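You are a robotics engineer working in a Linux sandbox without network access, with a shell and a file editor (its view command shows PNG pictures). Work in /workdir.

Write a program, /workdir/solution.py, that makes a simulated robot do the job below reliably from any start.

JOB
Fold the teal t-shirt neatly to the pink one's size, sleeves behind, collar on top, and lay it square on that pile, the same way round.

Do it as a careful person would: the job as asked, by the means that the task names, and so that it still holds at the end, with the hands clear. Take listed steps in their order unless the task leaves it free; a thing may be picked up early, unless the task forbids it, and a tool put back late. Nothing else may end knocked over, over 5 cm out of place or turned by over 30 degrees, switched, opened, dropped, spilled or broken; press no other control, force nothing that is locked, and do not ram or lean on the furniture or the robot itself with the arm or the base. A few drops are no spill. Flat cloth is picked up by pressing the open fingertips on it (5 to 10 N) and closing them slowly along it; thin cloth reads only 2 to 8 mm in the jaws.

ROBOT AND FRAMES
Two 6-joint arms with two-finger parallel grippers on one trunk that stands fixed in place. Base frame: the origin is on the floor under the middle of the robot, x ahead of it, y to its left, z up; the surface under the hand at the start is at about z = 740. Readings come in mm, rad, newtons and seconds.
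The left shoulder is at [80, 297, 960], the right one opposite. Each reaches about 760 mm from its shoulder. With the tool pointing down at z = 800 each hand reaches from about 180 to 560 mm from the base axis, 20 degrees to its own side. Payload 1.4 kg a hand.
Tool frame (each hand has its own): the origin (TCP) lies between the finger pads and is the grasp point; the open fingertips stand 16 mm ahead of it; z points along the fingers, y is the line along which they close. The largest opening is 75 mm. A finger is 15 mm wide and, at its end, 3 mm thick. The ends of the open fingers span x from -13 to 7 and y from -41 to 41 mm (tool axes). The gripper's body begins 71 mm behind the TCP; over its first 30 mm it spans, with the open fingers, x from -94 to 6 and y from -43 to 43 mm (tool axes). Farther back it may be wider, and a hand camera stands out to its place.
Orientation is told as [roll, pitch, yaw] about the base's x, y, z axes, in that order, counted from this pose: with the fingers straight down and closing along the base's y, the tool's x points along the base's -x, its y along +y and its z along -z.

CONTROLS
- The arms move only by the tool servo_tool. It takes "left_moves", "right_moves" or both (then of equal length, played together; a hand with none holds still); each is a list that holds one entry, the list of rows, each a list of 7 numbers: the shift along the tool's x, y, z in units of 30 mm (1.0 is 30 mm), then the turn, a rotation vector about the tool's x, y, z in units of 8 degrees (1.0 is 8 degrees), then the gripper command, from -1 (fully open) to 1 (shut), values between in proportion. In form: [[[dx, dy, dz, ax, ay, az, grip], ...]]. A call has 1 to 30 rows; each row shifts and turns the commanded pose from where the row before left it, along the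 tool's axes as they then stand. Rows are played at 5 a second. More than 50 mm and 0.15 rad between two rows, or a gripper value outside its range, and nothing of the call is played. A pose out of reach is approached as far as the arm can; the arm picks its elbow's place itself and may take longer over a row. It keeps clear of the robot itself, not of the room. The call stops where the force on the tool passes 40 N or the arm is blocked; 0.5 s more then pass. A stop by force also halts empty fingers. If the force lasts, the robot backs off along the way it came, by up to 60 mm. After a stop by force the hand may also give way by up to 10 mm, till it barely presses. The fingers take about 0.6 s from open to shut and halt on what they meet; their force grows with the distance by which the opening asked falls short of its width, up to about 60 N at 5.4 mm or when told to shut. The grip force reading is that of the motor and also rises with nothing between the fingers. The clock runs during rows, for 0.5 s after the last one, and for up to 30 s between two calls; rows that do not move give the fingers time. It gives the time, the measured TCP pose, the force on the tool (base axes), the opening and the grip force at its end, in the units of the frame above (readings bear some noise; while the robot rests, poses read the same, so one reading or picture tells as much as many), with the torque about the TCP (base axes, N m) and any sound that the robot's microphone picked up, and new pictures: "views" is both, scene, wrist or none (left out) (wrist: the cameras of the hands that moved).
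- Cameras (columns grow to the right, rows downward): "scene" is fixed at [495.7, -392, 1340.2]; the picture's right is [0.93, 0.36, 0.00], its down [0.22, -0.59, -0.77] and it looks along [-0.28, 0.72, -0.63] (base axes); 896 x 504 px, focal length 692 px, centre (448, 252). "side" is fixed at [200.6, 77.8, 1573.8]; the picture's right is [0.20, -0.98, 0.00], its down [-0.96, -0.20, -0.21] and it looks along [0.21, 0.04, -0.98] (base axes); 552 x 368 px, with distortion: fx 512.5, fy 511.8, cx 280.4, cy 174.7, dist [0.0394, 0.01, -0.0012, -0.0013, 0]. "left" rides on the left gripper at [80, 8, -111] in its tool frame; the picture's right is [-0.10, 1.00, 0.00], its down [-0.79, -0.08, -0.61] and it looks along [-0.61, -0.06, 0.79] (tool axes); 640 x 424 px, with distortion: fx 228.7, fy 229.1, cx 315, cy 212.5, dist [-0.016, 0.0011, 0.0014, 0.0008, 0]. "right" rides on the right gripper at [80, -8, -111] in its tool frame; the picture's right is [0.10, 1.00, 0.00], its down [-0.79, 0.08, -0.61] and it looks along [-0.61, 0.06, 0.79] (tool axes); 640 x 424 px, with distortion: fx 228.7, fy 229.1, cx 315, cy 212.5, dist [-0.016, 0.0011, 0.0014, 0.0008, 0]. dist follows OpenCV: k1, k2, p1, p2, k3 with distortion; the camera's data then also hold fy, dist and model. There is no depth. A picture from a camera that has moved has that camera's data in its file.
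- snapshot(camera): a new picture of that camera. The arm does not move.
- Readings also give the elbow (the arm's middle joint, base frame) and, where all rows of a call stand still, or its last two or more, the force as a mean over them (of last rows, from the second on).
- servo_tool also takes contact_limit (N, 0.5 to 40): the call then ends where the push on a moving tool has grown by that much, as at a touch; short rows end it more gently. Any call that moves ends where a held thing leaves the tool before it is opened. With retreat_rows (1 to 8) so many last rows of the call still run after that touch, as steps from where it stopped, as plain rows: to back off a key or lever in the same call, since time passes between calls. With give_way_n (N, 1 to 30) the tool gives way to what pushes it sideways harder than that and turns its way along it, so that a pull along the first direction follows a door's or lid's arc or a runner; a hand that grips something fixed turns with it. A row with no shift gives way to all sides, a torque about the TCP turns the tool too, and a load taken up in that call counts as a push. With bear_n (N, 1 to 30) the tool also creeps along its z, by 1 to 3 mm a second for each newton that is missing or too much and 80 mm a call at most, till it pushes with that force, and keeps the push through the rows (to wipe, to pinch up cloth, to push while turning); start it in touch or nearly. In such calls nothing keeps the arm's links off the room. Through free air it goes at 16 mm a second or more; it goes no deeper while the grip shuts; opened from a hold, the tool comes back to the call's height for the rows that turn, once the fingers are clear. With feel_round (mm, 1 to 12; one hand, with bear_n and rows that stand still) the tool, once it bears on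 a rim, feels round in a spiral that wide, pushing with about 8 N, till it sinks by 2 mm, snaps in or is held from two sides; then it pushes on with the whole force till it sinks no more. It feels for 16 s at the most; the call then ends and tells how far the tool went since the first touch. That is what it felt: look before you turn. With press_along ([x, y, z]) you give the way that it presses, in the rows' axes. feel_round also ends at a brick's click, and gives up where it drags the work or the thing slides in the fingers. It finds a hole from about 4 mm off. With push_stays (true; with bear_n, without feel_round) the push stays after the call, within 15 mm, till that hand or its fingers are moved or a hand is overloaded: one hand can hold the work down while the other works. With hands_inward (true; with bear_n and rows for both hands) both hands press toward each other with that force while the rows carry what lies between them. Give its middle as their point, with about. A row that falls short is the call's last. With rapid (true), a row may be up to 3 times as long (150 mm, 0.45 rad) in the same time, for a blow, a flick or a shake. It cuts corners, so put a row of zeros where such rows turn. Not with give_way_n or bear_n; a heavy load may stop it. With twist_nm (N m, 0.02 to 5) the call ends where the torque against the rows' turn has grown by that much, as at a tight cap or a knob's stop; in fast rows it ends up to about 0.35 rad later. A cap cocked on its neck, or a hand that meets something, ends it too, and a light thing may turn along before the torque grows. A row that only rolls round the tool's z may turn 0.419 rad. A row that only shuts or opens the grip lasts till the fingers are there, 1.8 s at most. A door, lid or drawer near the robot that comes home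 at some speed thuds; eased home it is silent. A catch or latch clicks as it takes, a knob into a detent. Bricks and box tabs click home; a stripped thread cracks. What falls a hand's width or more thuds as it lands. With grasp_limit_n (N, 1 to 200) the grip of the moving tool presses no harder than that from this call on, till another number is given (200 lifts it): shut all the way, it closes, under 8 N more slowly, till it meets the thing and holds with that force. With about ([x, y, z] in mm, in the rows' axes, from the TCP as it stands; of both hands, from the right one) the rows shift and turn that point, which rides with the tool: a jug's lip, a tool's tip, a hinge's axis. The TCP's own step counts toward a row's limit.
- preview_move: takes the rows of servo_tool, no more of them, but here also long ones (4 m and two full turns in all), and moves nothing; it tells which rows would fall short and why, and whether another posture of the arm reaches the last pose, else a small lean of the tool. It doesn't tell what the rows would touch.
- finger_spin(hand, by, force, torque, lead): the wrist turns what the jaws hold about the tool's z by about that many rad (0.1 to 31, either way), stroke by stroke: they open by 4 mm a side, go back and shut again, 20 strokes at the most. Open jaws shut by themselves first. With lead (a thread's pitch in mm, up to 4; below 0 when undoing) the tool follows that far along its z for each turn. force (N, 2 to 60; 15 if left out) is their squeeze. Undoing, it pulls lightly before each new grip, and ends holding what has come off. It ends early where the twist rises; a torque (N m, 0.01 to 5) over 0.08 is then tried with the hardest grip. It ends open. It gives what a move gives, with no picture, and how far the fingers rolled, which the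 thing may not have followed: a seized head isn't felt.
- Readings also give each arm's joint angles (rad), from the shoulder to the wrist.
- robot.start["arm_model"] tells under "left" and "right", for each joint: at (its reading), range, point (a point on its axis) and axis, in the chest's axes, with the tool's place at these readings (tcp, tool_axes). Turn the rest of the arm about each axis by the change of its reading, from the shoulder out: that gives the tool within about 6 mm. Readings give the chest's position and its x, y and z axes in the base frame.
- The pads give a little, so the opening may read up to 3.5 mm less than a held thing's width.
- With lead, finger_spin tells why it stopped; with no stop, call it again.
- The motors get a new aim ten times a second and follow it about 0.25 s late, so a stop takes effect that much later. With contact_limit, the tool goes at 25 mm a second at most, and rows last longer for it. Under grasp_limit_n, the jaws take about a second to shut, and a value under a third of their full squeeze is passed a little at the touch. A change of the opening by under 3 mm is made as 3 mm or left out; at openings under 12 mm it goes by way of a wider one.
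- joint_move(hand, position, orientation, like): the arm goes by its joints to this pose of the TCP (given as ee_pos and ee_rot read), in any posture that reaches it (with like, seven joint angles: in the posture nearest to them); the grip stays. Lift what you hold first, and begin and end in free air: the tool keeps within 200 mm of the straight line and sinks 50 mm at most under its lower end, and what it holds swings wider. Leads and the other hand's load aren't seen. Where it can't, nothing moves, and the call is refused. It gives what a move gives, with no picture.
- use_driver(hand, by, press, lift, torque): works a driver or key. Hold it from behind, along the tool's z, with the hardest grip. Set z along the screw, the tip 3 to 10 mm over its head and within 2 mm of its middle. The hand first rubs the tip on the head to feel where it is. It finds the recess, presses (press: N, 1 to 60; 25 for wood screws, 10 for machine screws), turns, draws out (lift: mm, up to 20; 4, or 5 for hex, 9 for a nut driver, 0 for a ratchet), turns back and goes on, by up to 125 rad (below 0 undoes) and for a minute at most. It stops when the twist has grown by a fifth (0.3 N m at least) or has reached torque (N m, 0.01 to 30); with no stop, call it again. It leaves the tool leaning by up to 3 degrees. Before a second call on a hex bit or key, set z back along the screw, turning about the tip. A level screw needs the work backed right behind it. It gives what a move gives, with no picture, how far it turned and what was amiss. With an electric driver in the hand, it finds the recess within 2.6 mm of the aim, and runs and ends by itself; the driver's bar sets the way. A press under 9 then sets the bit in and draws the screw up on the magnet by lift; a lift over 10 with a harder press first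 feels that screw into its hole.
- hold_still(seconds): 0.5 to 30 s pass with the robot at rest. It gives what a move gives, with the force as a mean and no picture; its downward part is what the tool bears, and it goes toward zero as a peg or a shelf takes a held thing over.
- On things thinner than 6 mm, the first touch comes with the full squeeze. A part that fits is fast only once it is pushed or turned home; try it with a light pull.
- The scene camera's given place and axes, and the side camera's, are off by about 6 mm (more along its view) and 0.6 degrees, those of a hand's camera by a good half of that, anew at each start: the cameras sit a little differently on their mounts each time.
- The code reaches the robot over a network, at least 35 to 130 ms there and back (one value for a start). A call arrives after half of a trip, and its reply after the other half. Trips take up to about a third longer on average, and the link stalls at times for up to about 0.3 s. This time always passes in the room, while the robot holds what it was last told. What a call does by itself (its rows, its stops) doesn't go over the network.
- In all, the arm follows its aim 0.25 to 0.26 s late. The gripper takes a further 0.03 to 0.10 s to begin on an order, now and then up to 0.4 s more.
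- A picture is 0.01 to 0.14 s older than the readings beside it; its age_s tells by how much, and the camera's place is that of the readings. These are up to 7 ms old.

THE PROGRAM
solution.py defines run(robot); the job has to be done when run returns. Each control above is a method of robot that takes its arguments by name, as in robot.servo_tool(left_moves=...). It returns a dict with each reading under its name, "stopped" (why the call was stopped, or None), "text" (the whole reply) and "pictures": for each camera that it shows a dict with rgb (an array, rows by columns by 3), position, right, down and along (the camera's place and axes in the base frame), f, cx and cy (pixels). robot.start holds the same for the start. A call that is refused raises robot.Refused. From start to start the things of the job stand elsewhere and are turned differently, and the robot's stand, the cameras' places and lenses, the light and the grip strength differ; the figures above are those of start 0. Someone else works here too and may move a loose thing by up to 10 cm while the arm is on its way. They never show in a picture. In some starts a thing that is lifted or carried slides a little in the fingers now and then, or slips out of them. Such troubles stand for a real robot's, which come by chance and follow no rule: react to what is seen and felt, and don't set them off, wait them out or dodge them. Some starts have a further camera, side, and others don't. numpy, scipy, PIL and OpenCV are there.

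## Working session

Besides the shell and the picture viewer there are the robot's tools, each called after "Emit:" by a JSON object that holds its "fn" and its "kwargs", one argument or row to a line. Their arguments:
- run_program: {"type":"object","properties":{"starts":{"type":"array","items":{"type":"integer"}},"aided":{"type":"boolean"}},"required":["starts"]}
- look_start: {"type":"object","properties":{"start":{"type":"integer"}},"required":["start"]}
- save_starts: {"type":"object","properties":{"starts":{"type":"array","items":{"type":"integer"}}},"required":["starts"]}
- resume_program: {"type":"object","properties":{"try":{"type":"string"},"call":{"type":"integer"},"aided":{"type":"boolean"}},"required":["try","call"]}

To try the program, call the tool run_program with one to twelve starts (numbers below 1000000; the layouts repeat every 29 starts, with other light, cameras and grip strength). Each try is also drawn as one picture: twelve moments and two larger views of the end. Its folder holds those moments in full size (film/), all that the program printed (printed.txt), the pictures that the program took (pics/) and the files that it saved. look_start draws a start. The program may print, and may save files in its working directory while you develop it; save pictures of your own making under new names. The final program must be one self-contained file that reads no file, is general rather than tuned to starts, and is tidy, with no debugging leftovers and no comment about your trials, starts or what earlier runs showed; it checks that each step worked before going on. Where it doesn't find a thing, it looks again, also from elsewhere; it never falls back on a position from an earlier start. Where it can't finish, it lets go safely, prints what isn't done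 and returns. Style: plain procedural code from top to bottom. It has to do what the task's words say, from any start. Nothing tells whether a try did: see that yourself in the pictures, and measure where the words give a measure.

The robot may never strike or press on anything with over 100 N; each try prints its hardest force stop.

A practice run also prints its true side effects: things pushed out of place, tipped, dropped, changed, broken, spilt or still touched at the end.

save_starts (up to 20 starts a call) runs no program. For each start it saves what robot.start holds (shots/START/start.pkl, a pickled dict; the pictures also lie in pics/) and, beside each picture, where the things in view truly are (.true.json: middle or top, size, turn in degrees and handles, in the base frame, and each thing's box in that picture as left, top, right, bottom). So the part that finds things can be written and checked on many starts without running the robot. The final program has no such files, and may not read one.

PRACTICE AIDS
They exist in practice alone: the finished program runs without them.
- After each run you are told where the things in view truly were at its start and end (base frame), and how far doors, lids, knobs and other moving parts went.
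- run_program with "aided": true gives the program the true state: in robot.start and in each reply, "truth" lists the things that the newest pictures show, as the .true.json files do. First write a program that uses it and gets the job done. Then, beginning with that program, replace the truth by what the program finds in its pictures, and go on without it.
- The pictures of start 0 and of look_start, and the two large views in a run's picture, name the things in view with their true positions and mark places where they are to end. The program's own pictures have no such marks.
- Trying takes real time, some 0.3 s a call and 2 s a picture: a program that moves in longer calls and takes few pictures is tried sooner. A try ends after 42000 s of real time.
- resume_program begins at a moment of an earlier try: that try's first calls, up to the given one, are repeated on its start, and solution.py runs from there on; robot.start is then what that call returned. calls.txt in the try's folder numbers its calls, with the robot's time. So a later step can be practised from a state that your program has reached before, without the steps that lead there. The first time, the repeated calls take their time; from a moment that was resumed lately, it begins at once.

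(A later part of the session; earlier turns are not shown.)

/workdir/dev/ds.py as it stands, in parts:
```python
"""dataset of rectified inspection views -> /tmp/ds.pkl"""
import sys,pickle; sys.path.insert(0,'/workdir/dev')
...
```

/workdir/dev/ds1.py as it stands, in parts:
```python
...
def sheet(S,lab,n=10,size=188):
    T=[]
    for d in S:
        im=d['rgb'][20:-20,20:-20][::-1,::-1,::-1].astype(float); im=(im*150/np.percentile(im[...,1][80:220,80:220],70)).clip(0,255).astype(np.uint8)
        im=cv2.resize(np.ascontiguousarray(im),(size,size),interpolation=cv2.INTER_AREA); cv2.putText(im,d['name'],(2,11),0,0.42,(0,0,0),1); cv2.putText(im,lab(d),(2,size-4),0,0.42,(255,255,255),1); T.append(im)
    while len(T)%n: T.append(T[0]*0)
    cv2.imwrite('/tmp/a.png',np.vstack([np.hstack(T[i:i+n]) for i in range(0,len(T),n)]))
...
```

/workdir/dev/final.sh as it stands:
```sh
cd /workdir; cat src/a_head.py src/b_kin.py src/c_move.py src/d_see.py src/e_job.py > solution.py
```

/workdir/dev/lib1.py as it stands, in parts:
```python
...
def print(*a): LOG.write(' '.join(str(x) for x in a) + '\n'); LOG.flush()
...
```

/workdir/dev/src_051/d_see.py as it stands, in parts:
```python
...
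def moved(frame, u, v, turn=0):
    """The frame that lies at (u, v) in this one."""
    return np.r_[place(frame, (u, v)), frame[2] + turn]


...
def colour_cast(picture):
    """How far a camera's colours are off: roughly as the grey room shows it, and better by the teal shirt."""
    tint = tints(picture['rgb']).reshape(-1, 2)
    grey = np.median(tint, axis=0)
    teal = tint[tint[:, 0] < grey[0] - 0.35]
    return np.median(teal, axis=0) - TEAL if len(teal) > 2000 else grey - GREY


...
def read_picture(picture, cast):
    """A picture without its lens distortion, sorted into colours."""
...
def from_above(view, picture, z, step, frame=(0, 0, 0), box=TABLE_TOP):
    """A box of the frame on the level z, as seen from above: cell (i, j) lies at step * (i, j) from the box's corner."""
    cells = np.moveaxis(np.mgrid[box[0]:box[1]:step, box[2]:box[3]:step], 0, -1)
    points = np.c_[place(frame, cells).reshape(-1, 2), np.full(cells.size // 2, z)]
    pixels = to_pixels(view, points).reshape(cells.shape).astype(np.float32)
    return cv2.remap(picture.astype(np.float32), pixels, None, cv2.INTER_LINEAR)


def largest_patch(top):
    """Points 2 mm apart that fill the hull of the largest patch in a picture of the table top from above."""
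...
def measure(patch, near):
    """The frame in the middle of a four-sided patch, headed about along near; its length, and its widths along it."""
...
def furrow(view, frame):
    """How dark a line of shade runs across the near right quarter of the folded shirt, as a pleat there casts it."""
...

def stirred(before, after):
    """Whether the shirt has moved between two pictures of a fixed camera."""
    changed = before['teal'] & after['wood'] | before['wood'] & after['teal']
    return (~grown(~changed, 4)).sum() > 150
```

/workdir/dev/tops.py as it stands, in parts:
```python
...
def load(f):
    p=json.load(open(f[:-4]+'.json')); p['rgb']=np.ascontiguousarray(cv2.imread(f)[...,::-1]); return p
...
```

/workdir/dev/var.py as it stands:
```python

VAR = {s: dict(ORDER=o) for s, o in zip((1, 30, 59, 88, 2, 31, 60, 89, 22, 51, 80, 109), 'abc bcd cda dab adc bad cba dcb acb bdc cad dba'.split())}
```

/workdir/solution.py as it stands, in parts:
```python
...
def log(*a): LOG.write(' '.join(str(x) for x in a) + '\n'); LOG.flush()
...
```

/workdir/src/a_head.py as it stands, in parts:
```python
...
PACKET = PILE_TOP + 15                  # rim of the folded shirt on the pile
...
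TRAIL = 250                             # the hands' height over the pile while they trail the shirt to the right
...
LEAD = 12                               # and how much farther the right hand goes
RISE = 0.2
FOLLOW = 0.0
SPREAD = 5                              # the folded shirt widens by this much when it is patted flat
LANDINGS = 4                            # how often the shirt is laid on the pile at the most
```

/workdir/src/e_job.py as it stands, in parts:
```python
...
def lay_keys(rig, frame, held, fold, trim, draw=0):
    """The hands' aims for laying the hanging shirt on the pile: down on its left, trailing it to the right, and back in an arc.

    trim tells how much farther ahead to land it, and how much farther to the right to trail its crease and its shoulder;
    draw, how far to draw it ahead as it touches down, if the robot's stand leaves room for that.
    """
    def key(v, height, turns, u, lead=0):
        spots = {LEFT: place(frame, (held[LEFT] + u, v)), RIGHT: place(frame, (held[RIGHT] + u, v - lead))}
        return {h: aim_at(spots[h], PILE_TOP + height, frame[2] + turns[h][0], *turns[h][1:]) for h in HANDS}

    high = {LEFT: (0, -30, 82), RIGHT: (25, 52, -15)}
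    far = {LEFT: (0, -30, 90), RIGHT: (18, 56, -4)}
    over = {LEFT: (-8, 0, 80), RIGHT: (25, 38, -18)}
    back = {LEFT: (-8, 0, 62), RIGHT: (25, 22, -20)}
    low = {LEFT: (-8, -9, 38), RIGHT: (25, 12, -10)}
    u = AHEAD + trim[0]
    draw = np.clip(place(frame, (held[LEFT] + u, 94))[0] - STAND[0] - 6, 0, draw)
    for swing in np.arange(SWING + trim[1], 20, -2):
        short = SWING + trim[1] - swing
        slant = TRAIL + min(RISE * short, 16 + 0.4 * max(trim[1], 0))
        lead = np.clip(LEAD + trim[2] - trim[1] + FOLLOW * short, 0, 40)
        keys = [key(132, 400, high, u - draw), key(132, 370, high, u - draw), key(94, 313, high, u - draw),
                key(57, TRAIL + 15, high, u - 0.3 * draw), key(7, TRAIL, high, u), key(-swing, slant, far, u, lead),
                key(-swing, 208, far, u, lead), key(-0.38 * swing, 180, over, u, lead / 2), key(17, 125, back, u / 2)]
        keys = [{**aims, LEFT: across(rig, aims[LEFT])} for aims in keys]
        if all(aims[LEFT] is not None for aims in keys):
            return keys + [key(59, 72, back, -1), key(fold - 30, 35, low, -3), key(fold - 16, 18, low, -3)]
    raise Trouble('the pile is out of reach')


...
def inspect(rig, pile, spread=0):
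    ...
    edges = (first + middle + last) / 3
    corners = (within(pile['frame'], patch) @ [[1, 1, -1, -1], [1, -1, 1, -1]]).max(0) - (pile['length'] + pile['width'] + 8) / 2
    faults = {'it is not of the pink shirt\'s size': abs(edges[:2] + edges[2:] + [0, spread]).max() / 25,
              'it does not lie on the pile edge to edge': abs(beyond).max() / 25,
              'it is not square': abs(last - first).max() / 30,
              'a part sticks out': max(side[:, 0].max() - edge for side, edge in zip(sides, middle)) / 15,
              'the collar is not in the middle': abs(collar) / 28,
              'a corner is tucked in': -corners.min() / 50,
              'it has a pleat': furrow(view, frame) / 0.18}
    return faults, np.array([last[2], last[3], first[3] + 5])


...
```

Emit:
{"fn": "run_program", "kwargs": {
  "starts": [1,30,59,88,2,31,60,89,22,51,80,109],
  "aided": true
}}

```text
start 1: the program ran to its end; ended at 250 s after 141 calls; force stops 0; side effects: none; picture: runs/052_start1/film.png
truly, at the start (base frame, mm): teal t-shirt middle [432.0, 127.0, 742.0], its own corners (two of the hem, then the upper outer ends) [[169.0, 304.0, 742.0], [176.0, -61.0, 743.0], [564.0, -145.0, 743.0], [553.0, 404.0, 743.0]], the middle of its top edge [656.0, 132.0, 742.0], 100% lying open; folded pink t-shirt middle [324.0, -346.0, 771.0], turned -90.0 degrees; folded grey t-shirt middle [321.0, -343.0, 750.0], turned -92.0 degrees
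truly, at the end (base frame, mm): teal t-shirt middle [313.0, -340.0, 794.0], its own corners (two of the hem, then the upper outer ends) [[417.0, -283.0, 783.0], [433.0, -365.0, 783.0], [336.0, -288.0, 782.0], [360.0, -319.0, 785.0]], the middle of its top edge [431.0, -338.0, 789.0], 28% lying open; folded pink t-shirt middle [324.0, -346.0, 771.0], turned -90.0 degrees; folded grey t-shirt middle [321.0, -343.0, 750.0], turned -92.0 degrees
truly, parts that move: white card box inner wall turns from 90 (shut) to 0 (open) degrees: 0 at the start, 0 to 0 on the way, 0 at the end; white card box wall top turns from 90 (shut) to 0 (open) degrees: 0 at the start, 0 to 0 on the way, 0 at the end; white card box front wall turns from 90 (shut) to 0 (open) degrees: -0 at the start, -0 to -0 on the way, -0 at the end; white card box left front ear turns from 90 (shut) to 0 (open) degrees: 0 at the start, 0 to 0 on the way, 0 at the end; white card box left side turns from 90 (shut) to 0 (open) degrees: 0 at the start, 0 to 0 on the way, 0 at the end; white card box back wall turns from 90 (shut) to 0 (open) degrees: -0 at the start, -0 to -0 on the way, -0 at the end; white card box left back ear turns from 90 (shut) to 0 (open) degrees: 0 at the start, 0 to 0 on the way, 0 at the end; white card box right front ear turns from 90 (shut) to 0 (open) degrees: 0 at the start, 0 to 0 on the way, 0 at the end
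Its far, left, near and right edges lie 6, 0, 2 and -15 mm beyond those of the pink shirt.
Its far, left, near and right edges lie 9, 4, 1 and -3 mm beyond those of the pink shirt.
Its far, left, near and right edges lie 10, 7, 7 and -7 mm beyond those of the pink shirt.
Done: the teal t-shirt lies folded on the pile.

start 30: the program ran to its end; ended at 255 s after 140 calls; force stops 0; side effects: none; picture: runs/052_start30/film.png
truly, at the start (base frame, mm): teal t-shirt middle [432.0, 127.0, 742.0], its own corners (two of the hem, then the upper outer ends) [[169.0, 304.0, 742.0], [176.0, -61.0, 743.0], [564.0, -145.0, 743.0], [553.0, 404.0, 743.0]], the middle of its top edge [656.0, 132.0, 742.0], 100% lying open; folded pink t-shirt middle [324.0, -346.0, 771.0], turned -90.0 degrees; folded grey t-shirt middle [321.0, -343.0, 750.0], turned -92.0 degrees
truly, at the end (base frame, mm): teal t-shirt middle [326.0, -337.0, 795.0], its own corners (two of the hem, then the upper outer ends) [[417.0, -275.0, 783.0], [442.0, -360.0, 782.0], [362.0, -299.0, 782.0], [379.0, -302.0, 782.0]], the middle of its top edge [444.0, -323.0, 789.0], 29% lying open; folded pink t-shirt middle [323.0, -346.0, 771.0], turned -90.0 degrees; folded grey t-shirt middle [321.0, -343.0, 750.0], turned -92.0 degrees
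truly, parts that move: white card box inner wall turns from 90 (shut) to 0 (open) degrees: 0 at the start, 0 to 0 on the way, 0 at the end; white card box wall top turns from 90 (shut) to 0 (open) degrees: 0 at the start, 0 to 0 on the way, 0 at the end; white card box right front ear turns from 90 (shut) to 0 (open) degrees: 0 at the start, 0 to 0 on the way, 0 at the end; white card box front wall turns from 90 (shut) to 0 (open) degrees: -0 at the start, -0 to -0 on the way, -0 at the end; white card box left front ear turns from 90 (shut) to 0 (open) degrees: 0 at the start, 0 to 0 on the way, 0 at the end; white card box right side turns from 90 (shut) to 0 (open) degrees: 0 at the start, 0 to 0 on the way, 0 at the end; white card box left side turns from 90 (shut) to 0 (open) degrees: 0 at the start, 0 to 0 on the way, 0 at the end; white card box back wall turns from 90 (shut) to 0 (open) degrees: -0 at the start, -0 to -0 on the way, -0 at the end
Its far, left, near and right edges lie 20, 0, 4 and -3 mm beyond those of the pink shirt.
Its far, left, near and right edges lie 23, 0, 6 and -9 mm beyond those of the pink shirt.
Its far, left, near and right edges lie 19, 7, 7 and -1 mm beyond those of the pink shirt.
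Done: the teal t-shirt lies folded on the pile.

start 59: the program ran to its end; ended at 248 s after 143 calls; force stops 0; side effects: none; picture: runs/052_start59/film.png
truly, at the start (base frame, mm): teal t-shirt middle [432.0, 127.0, 742.0], its own corners (two of the hem, then the upper outer ends) [[169.0, 304.0, 742.0], [176.0, -61.0, 743.0], [564.0, -145.0, 743.0], [553.0, 404.0, 743.0]], the middle of its top edge [656.0, 132.0, 742.0], 100% lying open; folded pink t-shirt middle [324.0, -346.0, 771.0], turned -90.0 degrees; folded grey t-shirt middle [321.0, -343.0, 750.0], turned -92.0 degrees
truly, at the end (base frame, mm): teal t-shirt middle [314.0, -331.0, 793.0], its own corners (two of the hem, then the upper outer ends) [[415.0, -282.0, 783.0], [416.0, -337.0, 783.0], [333.0, -273.0, 782.0], [376.0, -301.0, 782.0]], the middle of its top edge [436.0, -327.0, 793.0], 28% lying open; folded pink t-shirt middle [324.0, -346.0, 771.0], turned -90.0 degrees; folded grey t-shirt middle [321.0, -343.0, 750.0], turned -92.0 degrees
truly, parts that move: white card box inner wall turns from 90 (shut) to 0 (open) degrees: 0 at the start, 0 to 0 on the way, 0 at the end; white card box wall top turns from 90 (shut) to 0 (open) degrees: 0 at the start, 0 to 0 on the way, 0 at the end; white card box front wall turns from 90 (shut) to 0 (open) degrees: -0 at the start, -0 to -0 on the way, -0 at the end; white card box left front ear turns from 90 (shut) to 0 (open) degrees: 0 at the start, 0 to 0 on the way, 0 at the end; white card box left side turns from 90 (shut) to 0 (open) degrees: 0 at the start, 0 to 0 on the way, 0 at the end; white card box back wall turns from 90 (shut) to 0 (open) degrees: -0 at the start, -0 to -0 on the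 way, -0 at the end; white card box left back ear turns from 90 (shut) to 0 (open) degrees: 0 at the start, 0 to 0 on the way, 0 at the end; white card box right front ear turns from 90 (shut) to 0 (open) degrees: 0 at the start, 0 to 0 on the way, 0 at the end
Its far, left, near and right edges lie 14, 8, 4 and -11 mm beyond those of the pink shirt.
Its far, left, near and right edges lie 18, 8, 2 and -1 mm beyond those of the pink shirt.
Its far, left, near and right edges lie 20, 8, 5 and -14 mm beyond those of the pink shirt.
Done: the teal t-shirt lies folded on the pile.

start 88: the program ran to its end; ended at 239 s after 140 calls; force stops 0; side effects: none; picture: runs/052_start88/film.png
truly, at the start (base frame, mm): teal t-shirt middle [432.0, 127.0, 742.0], its own corners (two of the hem, then the upper outer ends) [[169.0, 304.0, 742.0], [176.0, -61.0, 743.0], [565.0, -145.0, 743.0], [553.0, 404.0, 743.0]], the middle of its top edge [656.0, 132.0, 742.0], 100% lying open; folded pink t-shirt middle [324.0, -346.0, 771.0], turned -90.0 degrees; folded grey t-shirt middle [321.0, -343.0, 750.0], turned -92.0 degrees
truly, at the end (base frame, mm): teal t-shirt middle [314.0, -338.0, 796.0], its own corners (two of the hem, then the upper outer ends) [[422.0, -283.0, 786.0], [391.0, -336.0, 783.0], [324.0, -290.0, 782.0], [372.0, -334.0, 796.0]], the middle of its top edge [432.0, -311.0, 784.0], 28% lying open; folded pink t-shirt middle [324.0, -345.0, 771.0], turned -90.0 degrees; folded grey t-shirt middle [321.0, -343.0, 750.0], turned -92.0 degrees
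truly, parts that move: white card box inner wall turns from 90 (shut) to 0 (open) degrees: 0 at the start, 0 to 0 on the way, 0 at the end; white card box wall top turns from 90 (shut) to 0 (open) degrees: 0 at the start, 0 to 0 on the way, 0 at the end; white card box front wall turns from 90 (shut) to 0 (open) degrees: -0 at the start, -0 to -0 on the way, -0 at the end; white card box left front ear turns from 90 (shut) to 0 (open) degrees: 0 at the start, 0 to 0 on the way, 0 at the end; white card box left side turns from 90 (shut) to 0 (open) degrees: 0 at the start, 0 to 0 on the way, 0 at the end; white card box back wall turns from 90 (shut) to 0 (open) degrees: -0 at the start, -0 to -0 on the way, -0 at the end; white card box left back ear turns from 90 (shut) to 0 (open) degrees: 0 at the start, 0 to 0 on the way, 0 at the end; white card box right front ear turns from 90 (shut) to 0 (open) degrees: 0 at the start, 0 to 0 on the way, 0 at the end
Its far, left, near and right edges lie 11, 1, 2 and 2 mm beyond those of the pink shirt.
Its far, left, near and right edges lie 5, 0, 9 and -14 mm beyond those of the pink shirt.
Its far, left, near and right edges lie 8, -4, 16 and 6 mm beyond those of the pink shirt.
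Done: the teal t-shirt lies folded on the pile.

start 2: the simulator could not run this start; take another

start 31: the simulator could not run this start; take another

start 60: the program ran to its end; ended at 245 s after 142 calls; force stops 0; side effects: none; picture: runs/052_start60/film.png
truly, at the start (base frame, mm): teal t-shirt middle [475.0, 139.0, 742.0], its own corners (two of the hem, then the upper outer ends) [[227.0, 337.0, 742.0], [205.0, -27.0, 743.0], [585.0, -142.0, 743.0], [618.0, 405.0, 743.0]], the middle of its top edge [699.0, 125.0, 742.0], 100% lying open; folded pink t-shirt middle [348.0, -340.0, 771.0], turned -86.0 degrees; folded grey t-shirt middle [348.0, -334.0, 750.0], turned -88.0 degrees
truly, at the end (base frame, mm): teal t-shirt middle [334.0, -336.0, 796.0], its own corners (two of the hem, then the upper outer ends) [[443.0, -280.0, 783.0], [449.0, -358.0, 783.0], [337.0, -273.0, 782.0], [363.0, -360.0, 794.0]], the middle of its top edge [449.0, -324.0, 790.0], 26% lying open; folded pink t-shirt middle [348.0, -340.0, 771.0], turned -86.0 degrees; folded grey t-shirt middle [348.0, -334.0, 750.0], turned -88.0 degrees
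truly, parts that move: white card box inner wall turns from 90 (shut) to 0 (open) degrees: 0 at the start, 0 to 0 on the way, 0 at the end; white card box wall top turns from 90 (shut) to 0 (open) degrees: 0 at the start, 0 to 0 on the way, 0 at the end; white card box front wall turns from 90 (shut) to 0 (open) degrees: -0 at the start, -0 to -0 on the way, -0 at the end; white card box left front ear turns from 90 (shut) to 0 (open) degrees: 0 at the start, 0 to 0 on the way, 0 at the end; white card box left side turns from 90 (shut) to 0 (open) degrees: 0 at the start, 0 to 0 on the way, 0 at the end; white card box back wall turns from 90 (shut) to 0 (open) degrees: -0 at the start, -0 to -0 on the way, -0 at the end; white card box left back ear turns from 90 (shut) to 0 (open) degrees: 0 at the start, 0 to 0 on the way, 0 at the end; white card box right front ear turns from 90 (shut) to 0 (open) degrees: 0 at the start, 0 to 0 on the way, 0 at the end
Its far, left, near and right edges lie 4, -1, 2 and -9 mm beyond those of the pink shirt.
Its far, left, near and right edges lie 9, 4, 4 and -4 mm beyond those of the pink shirt.
Its far, left, near and right edges lie 5, 0, 4 and -11 mm beyond those of the pink shirt.
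Done: the teal t-shirt lies folded on the pile.

start 89: the simulator could not run this start; take another

start 22: the program ran to its end; ended at 247 s after 140 calls; force stops 0; side effects: none; picture: runs/052_start22/film.png
truly, at the start (base frame, mm): teal t-shirt middle [483.0, 137.0, 742.0], its own corners (two of the hem, then the upper outer ends) [[241.0, 342.0, 742.0], [208.0, -21.0, 743.0], [585.0, -148.0, 742.0], [634.0, 399.0, 742.0]], the middle of its top edge [706.0, 117.0, 742.0], 100% lying open; folded pink t-shirt middle [335.0, -330.0, 771.0], turned -81.0 degrees; folded grey t-shirt middle [335.0, -321.0, 750.0], turned -84.0 degrees; white card box inner wall middle [313.0, -488.0, 741.0], turned to 0.0 degrees (shut 90.0, open 0.0)
truly, at the end (base frame, mm): teal t-shirt middle [322.0, -327.0, 794.0], its own corners (two of the hem, then the upper outer ends) [[395.0, -228.0, 783.0], [436.0, -336.0, 783.0], [320.0, -281.0, 782.0], [376.0, -303.0, 782.0]], the middle of its top edge [441.0, -304.0, 786.0], 29% lying open; folded pink t-shirt middle [334.0, -330.0, 771.0], turned -82.0 degrees; folded grey t-shirt middle [335.0, -321.0, 750.0], turned -84.0 degrees
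truly, parts that move: white card box inner wall turns from 90 (shut) to 0 (open) degrees: 0 at the start, 0 to 0 on the way, 0 at the end; white card box wall top turns from 90 (shut) to 0 (open) degrees: 0 at the start, 0 to 0 on the way, 0 at the end; white card box front wall turns from 90 (shut) to 0 (open) degrees: -0 at the start, -0 to -0 on the way, -0 at the end; white card box left front ear turns from 90 (shut) to 0 (open) degrees: 0 at the start, 0 to 0 on the way, 0 at the end; white card box left side turns from 90 (shut) to 0 (open) degrees: 0 at the start, 0 to 0 on the way, 0 at the end; white card box left back ear turns from 90 (shut) to 0 (open) degrees: 0 at the start, 0 to 0 on the way, 0 at the end; white card box back wall turns from 90 (shut) to 0 (open) degrees: -0 at the start, -0 to -0 on the way, -0 at the end; white card box right front ear turns from 90 (shut) to 0 (open) degrees: 0 at the start, 0 to 0 on the way, 0 at the end
Its far, left, near and right edges lie 9, 5, 0 and -11 mm beyond those of the pink shirt.
Its far, left, near and right edges lie 4, 7, 7 and 4 mm beyond those of the pink shirt.
Its far, left, near and right edges lie 7, 15, 7 and 1 mm beyond those of the pink shirt.
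Done: the teal t-shirt lies folded on the pile.

start 51: the simulator could not run this start; take another

start 80: the program ran to its end; ended at 255 s after 140 calls; force stops 0; side effects: none; picture: runs/052_start80/film.png
truly, at the start (base frame, mm): teal t-shirt middle [483.0, 137.0, 742.0], its own corners (two of the hem, then the upper outer ends) [[241.0, 342.0, 742.0], [208.0, -21.0, 743.0], [585.0, -147.0, 742.0], [634.0, 399.0, 742.0]], the middle of its top edge [706.0, 117.0, 742.0], 100% lying open; folded pink t-shirt middle [335.0, -330.0, 771.0], turned -81.0 degrees; folded grey t-shirt middle [335.0, -321.0, 750.0], turned -84.0 degrees
truly, at the end (base frame, mm): teal t-shirt middle [333.0, -328.0, 795.0], its own corners (two of the hem, then the upper outer ends) [[432.0, -260.0, 783.0], [447.0, -351.0, 783.0], [352.0, -292.0, 782.0], [375.0, -325.0, 786.0]], the middle of its top edge [448.0, -294.0, 785.0], 30% lying open; folded pink t-shirt middle [335.0, -330.0, 771.0], turned -81.0 degrees; folded grey t-shirt middle [335.0, -321.0, 750.0], turned -84.0 degrees
truly, parts that move: white card box inner wall turns from 90 (shut) to 0 (open) degrees: 0 at the start, 0 to 0 on the way, 0 at the end; white card box wall top turns from 90 (shut) to 0 (open) degrees: 0 at the start, 0 to 0 on the way, 0 at the end; white card box front wall turns from 90 (shut) to 0 (open) degrees: -0 at the start, -0 to -0 on the way, -0 at the end; white card box left front ear turns from 90 (shut) to 0 (open) degrees: 0 at the start, 0 to 0 on the way, 0 at the end; white card box left side turns from 90 (shut) to 0 (open) degrees: 0 at the start, 0 to 0 on the way, 0 at the end; white card box left back ear turns from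 90 (shut) to 0 (open) degrees: 0 at the start, 0 to 0 on the way, 0 at the end; white card box back wall turns from 90 (shut) to 0 (open) degrees: -0 at the start, -0 to -0 on the way, -0 at the end; white card box right front ear turns from 90 (shut) to 0 (open) degrees: 0 at the start, 0 to 0 on the way, 0 at the end
Its far, left, near and right edges lie 4, -6, 5 and 0 mm beyond those of the pink shirt.
Its far, left, near and right edges lie 8, -3, 6 and 0 mm beyond those of the pink shirt.
Its far, left, near and right edges lie 14, -2, 5 and 7 mm beyond those of the pink shirt.
Done: the teal t-shirt lies folded on the pile.

start 109: the program ran to its end; ended at 234 s after 140 calls; force stops 0; side effects: none; picture: runs/052_start109/film.png
truly, at the start (base frame, mm): teal t-shirt middle [483.0, 137.0, 742.0], its own corners (two of the hem, then the upper outer ends) [[241.0, 342.0, 742.0], [208.0, -21.0, 743.0], [585.0, -148.0, 742.0], [634.0, 399.0, 742.0]], the middle of its top edge [706.0, 117.0, 742.0], 100% lying open; folded pink t-shirt middle [335.0, -330.0, 771.0], turned -81.0 degrees; folded grey t-shirt middle [335.0, -321.0, 750.0], turned -84.0 degrees
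truly, at the end (base frame, mm): teal t-shirt middle [321.0, -327.0, 796.0], its own corners (two of the hem, then the upper outer ends) [[419.0, -252.0, 783.0], [417.0, -309.0, 783.0], [322.0, -271.0, 782.0], [376.0, -326.0, 796.0]], the middle of its top edge [438.0, -308.0, 787.0], 27% lying open; folded pink t-shirt middle [335.0, -330.0, 771.0], turned -81.0 degrees; folded grey t-shirt middle [335.0, -321.0, 750.0], turned -84.0 degrees
truly, parts that move: white card box inner wall turns from 90 (shut) to 0 (open) degrees: 0 at the start, 0 to 0 on the way, 0 at the end; white card box wall top turns from 90 (shut) to 0 (open) degrees: 0 at the start, 0 to 0 on the way, 0 at the end; white card box front wall turns from 90 (shut) to 0 (open) degrees: -0 at the start, -0 to -0 on the way, -0 at the end; white card box left front ear turns from 90 (shut) to 0 (open) degrees: 0 at the start, 0 to 0 on the way, 0 at the end; white card box left side turns from 90 (shut) to 0 (open) degrees: 0 at the start, 0 to 0 on the way, 0 at the end; white card box left back ear turns from 90 (shut) to 0 (open) degrees: 0 at the start, 0 to 0 on the way, 0 at the end; white card box back wall turns from 90 (shut) to 0 (open) degrees: -0 at the start, -0 to -0 on the way, -0 at the end; white card box right front ear turns from 90 (shut) to 0 (open) degrees: 0 at the start, 0 to 0 on the way, 0 at the end
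Its far, left, near and right edges lie 14, -5, 1 and -1 mm beyond those of the pink shirt.
Its far, left, near and right edges lie 4, 3, 4 and -8 mm beyond those of the pink shirt.
Its far, left, near and right edges lie 4, 0, 9 and -12 mm beyond those of the pink shirt.
Done: the teal t-shirt lies folded on the pile.
```

```bash
cd /workdir && cat dev/src_051/{a_head,b_kin,c_move,d_see,e_job}.py > solution.py && python3 dev/ds.py && cat > dev/ds5.py <<'E'
import sys; sys.path.insert(0,'/workdir/dev')
from ds3 import *
import glob
S=[]
for d in glob.glob('/workdir/runs/052_start*'):
    s=d.split('start')[-1]
    try: txt=open(d+'/log.txt').read()
    except: continue
    o=re.search("'ORDER': '(\\w+)'",txt).group(1); ins=re.findall(r'= inspect (i\d) (\[.*?\]) \[(.*?)\]',txt); sw=re.findall(r'widest_swing (\S+)',txt)
    for (n,f,off),w in zip(ins,o):
        e=[x for x in D if x['name']==s+n]
        if e: e=e[-1]; e['way']=w; e['off']=[float(x) for x in off.split()]; e['faults']=eval(f); e['name']=w+' '+e['name']+' sw'+sw[0]; S.append(e)
S.sort(key=lambda d:d['way'])
for w in 'abcd':
    T=[d for d in S if d['way']==w]; print(w,len(T),np.mean([d['off'] for d in T],0).round(1),np.std([d['off'] for d in T],0).round(1))
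    for d in T: print('   ',d['name'],d['off'],d['faults'],'n',d['notch'],'f %.2f'%d['f2'])
R=[]
for w in 'abcd':
    T=[d for d in S if d['way']==w]; R+=T+[dict(T[0],rgb=T[0]['rgb']*0+1,name='')]*(8-len(T))
sheet(R,lambda d:'n%d f%.2f c%d o%.2f'%(d['notch'],d['f2'],d['cutp'][3],d['old']),n=8,size=236)
E
python3 dev/ds5.py; tail -1 runs/052_start22/log.txt | cut -c1-200; grep -o "wall [0-9]*" runs/052_start22/log.txt | tail -1
```

```text
188
a 9 [  3.  -14.1 -10.4] [4.2 6.8 3.3]
    a 80i2 sw-61.0 [1.2, 0.5, -4.1] [0.3, 0.34, 0.38, 0.31, 0.13, 0.57, 0.17] n 4 f 0.15
    a 60i3 sw-61.0 [4.4, -11.7, -12.8] [0.43, 0.47, 0.4, 0.2, 0.08, 0.74, 0.14] n 2 f 0.06
    a 109i3 sw-59.0 [9.9, -15.0, -7.6] [0.41, 0.5, 0.29, 0.15, 0.22, 0.64, 0.1] n 2 f 0.09
    a 22i1 sw-61.0 [0.9, -11.5, -11.3] [0.23, 0.46, 0.32, 0.16, 0.08, 0.74, 0.21] n 2 f 0.05
    a 88i2 sw-57.0 [6.4, -19.4, -10.9] [0.62, 0.6, 0.36, 0.18, 0.06, 0.99, 0.18] n 2 f 0.11
    a 31i2 sw-61.0 [3.2, -10.6, -8.9] [0.39, 0.53, 0.4, 0.23, 0.07, 0.44, 0.09] n 2 f 0.07
    a 59i3 sw-57.0 [5.4, -14.3, -16.6] [0.64, 0.82, 0.6, 0.24, 0.1, 0.73, 0.14] n 2 f 0.04
    a 2i1 sw-65.0 [-5.9, -24.4, -11.0] [0.33, 0.64, 0.35, 0.23, 0.09, 1.05, 0.15] n 1 f 0.10
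    a 1i1 sw-55.0 [1.8, -20.4, -10.2] [0.56, 0.61, 0.26, 0.18, 0.04, 0.6, 0.17] n 3 f 0.04
b 7 [ 2.9 -3.6 -5.8] [7.  6.1 2.1]
    b 30i1 sw-57.0 [-7.0, -3.9, -2.8] [0.52, 0.84, 0.56, 0.33, 0.12, 0.53, 0.17] n 7 f 0.13
    b 60i2 sw-61.0 [1.4, -4.1, -7.0] [0.28, 0.36, 0.4, 0.25, 0.07, 0.5, 0.12] n 2 f 0.03
    b 109i2 sw-59.0 [4.2, -9.6, -8.1] [0.18, 0.34, 0.23, 0.17, 0.0, 0.75, 0.2] n 2 f 0.09
    b 22i3 sw-61.0 [7.5, 1.9, -2.4] [0.53, 0.62, 0.41, 0.19, 0.0, 0.71, 0.18] n 2 f 0.05
    b 88i3 sw-57.0 [16.4, 6.9, -7.4] [0.65, 0.66, 0.64, 0.48, 0.03, 0.68, 0.21] n 2 f 0.06
    b 31i1 sw-61.0 [-2.2, -12.8, -5.9] [0.28, 0.49, 0.24, 0.16, 0.27, 0.59, 0.1] n 4 f 0.03
    b 1i2 sw-55.0 [0.1, -3.7, -7.1] [0.34, 0.38, 0.28, 0.23, 0.03, 0.56, 0.23] n 2 f 0.06
c 6 [ 2.8 -8.8 -1.6] [5.7 7.4 4.4]
    c 30i2 sw-57.0 [-9.2, -11.3, -4.1] [0.63, 0.94, 0.56, 0.41, 0.56, 1.16, 0.11] n 5 f 0.03
    c 80i1 sw-61.0 [6.0, -3.4, 4.3] [0.25, 0.28, 0.24, 0.13, 0.21, 0.57, 0.13] n 2 f 0.04
    c 60i1 sw-61.0 [1.8, -17.4, -5.0] [0.42, 0.4, 0.32, 0.19, 0.01, 0.58, 0.12] n 5 f 0.04
    c 22i2 sw-61.0 [7.2, 4.0, 4.5] [0.46, 0.31, 0.31, 0.18, 0.21, 0.49, 0.17] n 2 f 0.04
    c 59i1 sw-57.0 [3.4, -16.0, -6.4] [0.48, 0.57, 0.53, 0.24, 0.12, 0.67, 0.16] n 2 f 0.04
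    c 1i3 sw-55.0 [7.6, -8.4, -3.1] [0.49, 0.43, 0.4, 0.2, 0.29, 0.5, 0.13] n 2 f 0.04
d 6 [-0.2 -4.7  2.8] [2.7 7.6 4.1]
    d 30i3 sw-57.0 [2.8, -1.3, 2.0] [0.74, 0.78, 0.5, 0.15, 0.34, 0.76, 0.14] n 8 f 0.04
    d 80i3 sw-61.0 [0.8, 7.7, 7.7] [0.44, 0.59, 0.51, 0.2, 0.1, 0.63, 0.15] n 2 f 0.06
    d 109i1 sw-59.0 [-1.5, -17.0, 3.6] [0.39, 0.6, 0.52, 0.19, 0.28, 0.92, 0.11] n 6 f 0.07
    d 88i1 sw-57.0 [2.5, -7.4, 6.8] [0.28, 0.45, 0.36, 0.26, 0.33, 0.75, 0.15] n 2 f 0.12
    d 59i2 sw-57.0 [-0.8, -2.0, 1.1] [0.49, 0.74, 0.46, 0.15, 0.02, 0.37, 0.31] n 2 f 0.08
    d 2i2 sw-65.0 [-5.0, -8.2, -4.7] [0.15, 0.49, 0.28, 0.08, 0.16, 0.56, 0.18] n 2 f 0.08
133 draw_back                  t=247.0 r [ 282.8 -102.   998.1] [ 4. -1.  7.] F [-3. -3. -4.] w 21.4 0.1  wall 9403
wall 9403
```

View /tmp/a.png

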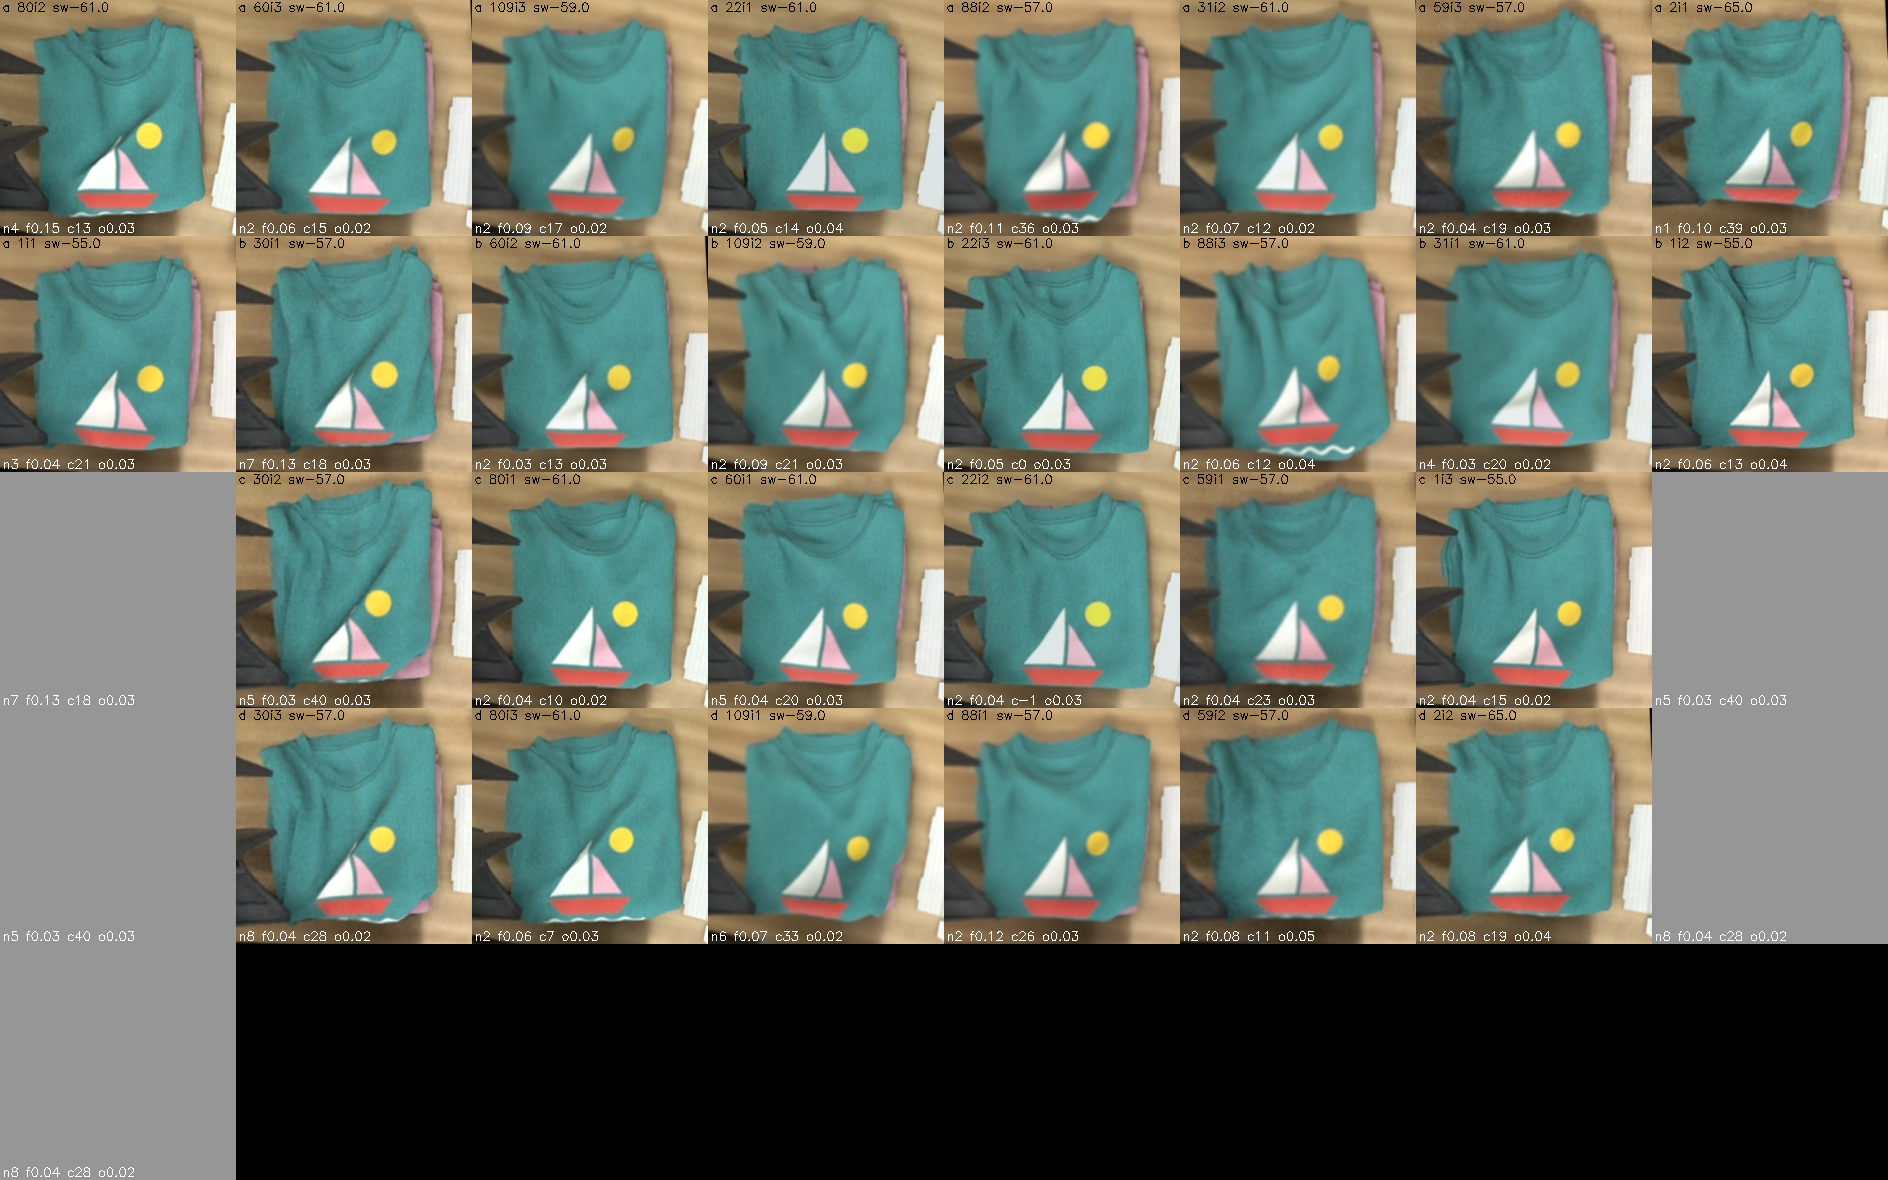

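```bash
cd /workdir && python3 - <<'E'
p='src/e_job.py'; s=open(p).read()
s=s.replace("slant = TRAIL + min(RISE * short, 16 + 0.4 * max(trim[1], 0))","slant = TRAIL + RISE * short + 0.25 * np.clip(trim[1], 0, short)")
s=s.replace("""              'it has a pleat': furrow(view, frame) / 0.18}""","""              'it has a pleat': max(furrow(view, frame) / 0.18, dent(view, frame) / 9.5)}""")
open(p,'w').write(s)
p='src/a_head.py'; s=open(p).read()
s=s.replace("RISE = 0.2\nFOLLOW = 0.0\n","""RISE = 0.16                             # for each mm that the left hand's reach falls short, both trail it this much higher
FOLLOW = 0.35                           # and the right hand goes this much farther on
""")
open(p,'w').write(s)
p='src/d_see.py'; s=open(p).read()
s=s.replace('''def stirred(before, after):''','''def dent(view, frame):
    """How deep the right fold of the folded shirt is dented, as it is where it has buckled."""
    edge = (from_above(view, view['teal'], PACKET, 1, frame, (-110, 70, -170, -60)) > 0.5).argmax(1, keepdims=True)
    return cv2.morphologyEx(edge.astype(np.uint8), cv2.MORPH_TOPHAT, np.ones((61, 1))).max()


def stirred(before, after):''')
open(p,'w').write(s)
import pickle,numpy as np,cv2
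D=pickle.load(open('/tmp/ds.pkl','rb'))
for lo in (-110,-100):
  for k in (61,81):
    sc=[]
    for d in D:
        e=(d['teal'][170+lo:240,:110]>0.5).argmax(1,keepdims=True)
        sc.append((int(cv2.morphologyEx(e.astype(np.uint8),cv2.MORPH_TOPHAT,np.ones((k,1))).max()),d['name']+('!' if d['old']>0.18 else '')))
    print(lo,k,' '.join('%s:%d'%(n,v) for v,n in sorted(sc,reverse=True)[:32]))
E
```

```text
-110 61 254end:64 254i2:59 283i1!:46 350end*:45 310end:43 30i1:43 350i1*!:42 311end:42 292end:42 342end*:41 311i1:41 310i1:41 234i1:41 234end:41 321end*:40 292i1:40 262end:40 321i1*:39 283i1*!:37 349i1*:36 233i2:36 349end*:35 30i2:35 30i3:34 306i1:34 306end:34 233i1!:34 320i1*:33 291end:33 291i1:32 233end:32 320end*:31
-110 81 254end:64 254i2:59 283i1!:46 350end*:45 310end:44 311end:43 30i1:43 350i1*!:42 342end*:42 311i1:42 292end:42 321end*:41 310i1:41 234i1:41 234end:41 292i1:40 262end:40 321i1*:39 233i1!:38 349i1*:37 283i1*!:37 233i2:36 349end*:35 341end*:35 30i3:35 30i2:35 306end:35 306i1:34 291end:34 320i1*:33 233end:33 291i1:32
-100 61 283i1!:46 30i2:35 310end:29 307i2!:28 321end*:27 292i1:27 292end:27 30i3:26 341end*:25 321i1*:25 254end:24 310i1:23 291end:23 254i2:21 233i1!:21 320i1*:20 350i1*!:19 350end*:19 311end:19 233end:18 291i2:16 233i3!:16 320end*:15 283i2:15 311i1:14 283i1*!:14 254i1!:13 283end:12 88i2:11 307i1!:10 315i1*:9 340i1*:8
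-100 81 283i1!:46 30i2:35 321end*:33 307i2!:30 321i1*:29 310end:29 292i1:27 292end:27 30i3:26 341end*:25 254end:24 310i1:23 291end:23 233i1!:22 254i2:21 320i1*:20 350i1*!:19 350end*:19 311end:19 233end:18 283i2:17 291i2:16 233i3!:16 320end*:15 254i1!:15 311i1:14 283i1*!:14 283end:13 88i2:12 315i1*:11 340i1*:10 307i1!:10
```

```bash
cd /workdir && python3 - <<'E'
import pickle,numpy as np,cv2
D=pickle.load(open('/tmp/ds.pkl','rb'))
for lo,hi in ((-130,40),(-130,10)):
    sc=[]
    for d in D:
        t=d['teal'][170+lo:170+hi,:110]>0.5
        reach=np.maximum.accumulate(t,axis=1).sum(1)
        v=(np.minimum(np.maximum.accumulate(reach),np.maximum.accumulate(reach[::-1])[::-1])-reach).max()
        sc.append((int(v),d['name']+('!' if d['old']>0.18 else '')))
    print(lo,hi,' '.join('%s:%d'%(n,v) for v,n in sorted(sc,reverse=True)[:36]))
E
```

```text
-130 40 341end*:13 350end*:11 298end*!:10 291i1*:10 321end*:9 350i1*!:8 321i1*:8 320i1*:8 259i1!:8 296i1*!:7 233i1!:7 233end:7 291end*:6 288i1:6 283i1*!:6 88i3:5 325i2!:5 320end*:5 307i1!:5 298i1*:5 294i1*!:5 283i1!:5 233i3!:5 233i2:5 349end*:4 310i1:4 267i1!:4 254i1!:4 238i1!:4 60i1:3 339i1*:3 339end*:3 31i1:3 317end*:3 312i1:3 30i1:3
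-130 10 341end*:13 350end*:10 321end*:9 291i1*:9 350i1*!:8 321i1*:8 320i1*:8 298end*!:8 259i1!:8 296i1*!:7 233i1!:7 233end:7 291end*:6 288i1:6 88i3:5 325i2!:5 320end*:5 294i1*!:5 283i1*!:5 233i3!:5 233i2:5 349end*:4 307i1!:4 267i1!:4 254i1!:4 60i1:3 339i1*:3 339end*:3 307i2!:3 296i2*:3 294i2*:3 288end:3 283i1!:3 258i1:3 325i3!:2 325i1!:2
```

```bash
cd /workdir && python3 - <<'E'
p='src/d_see.py'; s=open(p).read()
old=s[s.index("    edge = (from_above(view, view['teal'], PACKET, 1, frame, (-110"):s.index("\n\ndef stirred")]
new='''    teal = from_above(view, view['teal'], PACKET, 1, frame, (-130, 40, -170, -60)) > 0.5
    reach = np.maximum.accumulate(teal, axis=1).sum(1)
    return (np.minimum(np.maximum.accumulate(reach), np.maximum.accumulate(reach[::-1])[::-1]) - reach).max()
'''
open(p,'w').write(s.replace(old,new))
p='src/e_job.py'; s=open(p).read(); open(p,'w').write(s.replace("dent(view, frame) / 9.5","dent(view, frame) / 7.5"))
E
diff -r src dev/src_051; echo 'VAR = {}' > dev/var.py; bash dev/mk.sh; FORCE=1 bash dev/dryall.sh 22 12 | cut -c1-160; grep -h "= inspect" /tmp/dry/d22/log.txt
cp -r src dev/src_053; bash dev/final.sh; awk 'length>130' solution.py | wc -l; grep -c "open(" solution.py
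python3 - <<'E'
import sys; sys.path.insert(0,'/workdir/dev')
from tops import *
for d,n in (('051_start341','109'),('051_start350','108'),('051_start344','122'),('050_start314','123')):
    d='/workdir/runs/'+d; v=read_picture(load(d+'/pics/%s_right.png'%n),colour_cast(load(d+'/pics/000_right.png')))
    f=measure(largest_patch(from_above(v,v['teal'],PACKET,2)),0)[0]; print(d[-3:],dent(v,moved(f,-4,-3)))
E
python3 -c "import solution; print('ok')"
```

```text
diff -r src/a_head.py dev/src_051/a_head.py
67,68d66
< RISE = 0.16                             # for each mm that the left hand's reach falls short, both trail it this much higher
< FOLLOW = 0.35                           # and the right hand goes this much farther on
diff -r src/d_see.py dev/src_051/d_see.py
221,227d220
< def dent(view, frame):
<     """How deep the right fold of the folded shirt is dented, as it is where it has buckled."""
<     teal = from_above(view, view['teal'], PACKET, 1, frame, (-130, 40, -170, -60)) > 0.5
<     reach = np.maximum.accumulate(teal, axis=1).sum(1)
<     return (np.minimum(np.maximum.accumulate(reach), np.maximum.accumulate(reach[::-1])[::-1]) - reach).max()
< 
< 
diff -r src/e_job.py dev/src_051/e_job.py
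238c238
<     u = AHEAD + trim[0]
---
>     u, lead = AHEAD + trim[0], np.clip(LEAD + trim[2] - trim[1], 0, 30)
241,243c241
<         short = SWING + trim[1] - swing
<         slant = TRAIL + RISE * short + 0.25 * np.clip(trim[1], 0, short)
<         lead = np.clip(LEAD + trim[2] - trim[1] + FOLLOW * short, 0, 40)
---
>         slant = TRAIL + min(0.45 * (SWING + trim[1] - swing), 16 + 0.4 * max(trim[1], 0))
366c364
<               'it has a pleat': max(furrow(view, frame) / 0.18, dent(view, frame) / 7.5)}
---
>               'it has a pleat': furrow(view, frame) / 0.18}
22 = widest_swing -65.0 [-30, -30, -30, -30, -30, -18, -20, 0, 0] draw (32,) trim [ 7.9 -22. -21.7]
12 = widest_swing -65.0 [-30, -30, -30, -30, -30, -30, -30, 0, 0] draw (32,) trim [ 8.4 -22. -20. ]
  = inspect i1 [0.23, 0.2, 0.03, 0.04, 0.07, 0.29, 0.13] [-2.9 -2.4  2.8]
  = inspect i2 [0.23, 0.2, 0.03, 0.04, 0.07, 0.29, 0.13] [-2.9 -2.4  2.8]
  = inspect i3 [0.23, 0.2, 0.03, 0.04, 0.07, 0.29, 0.13] [-2.9 -2.4  2.8]
  = inspect end [0.31, 0.21, 0.03, 0.02, 0.07, 0.29, 0.13] [-2.9 -2.4  2.8]
0
0
341 13
350 8
344 1
314 1
ok
```

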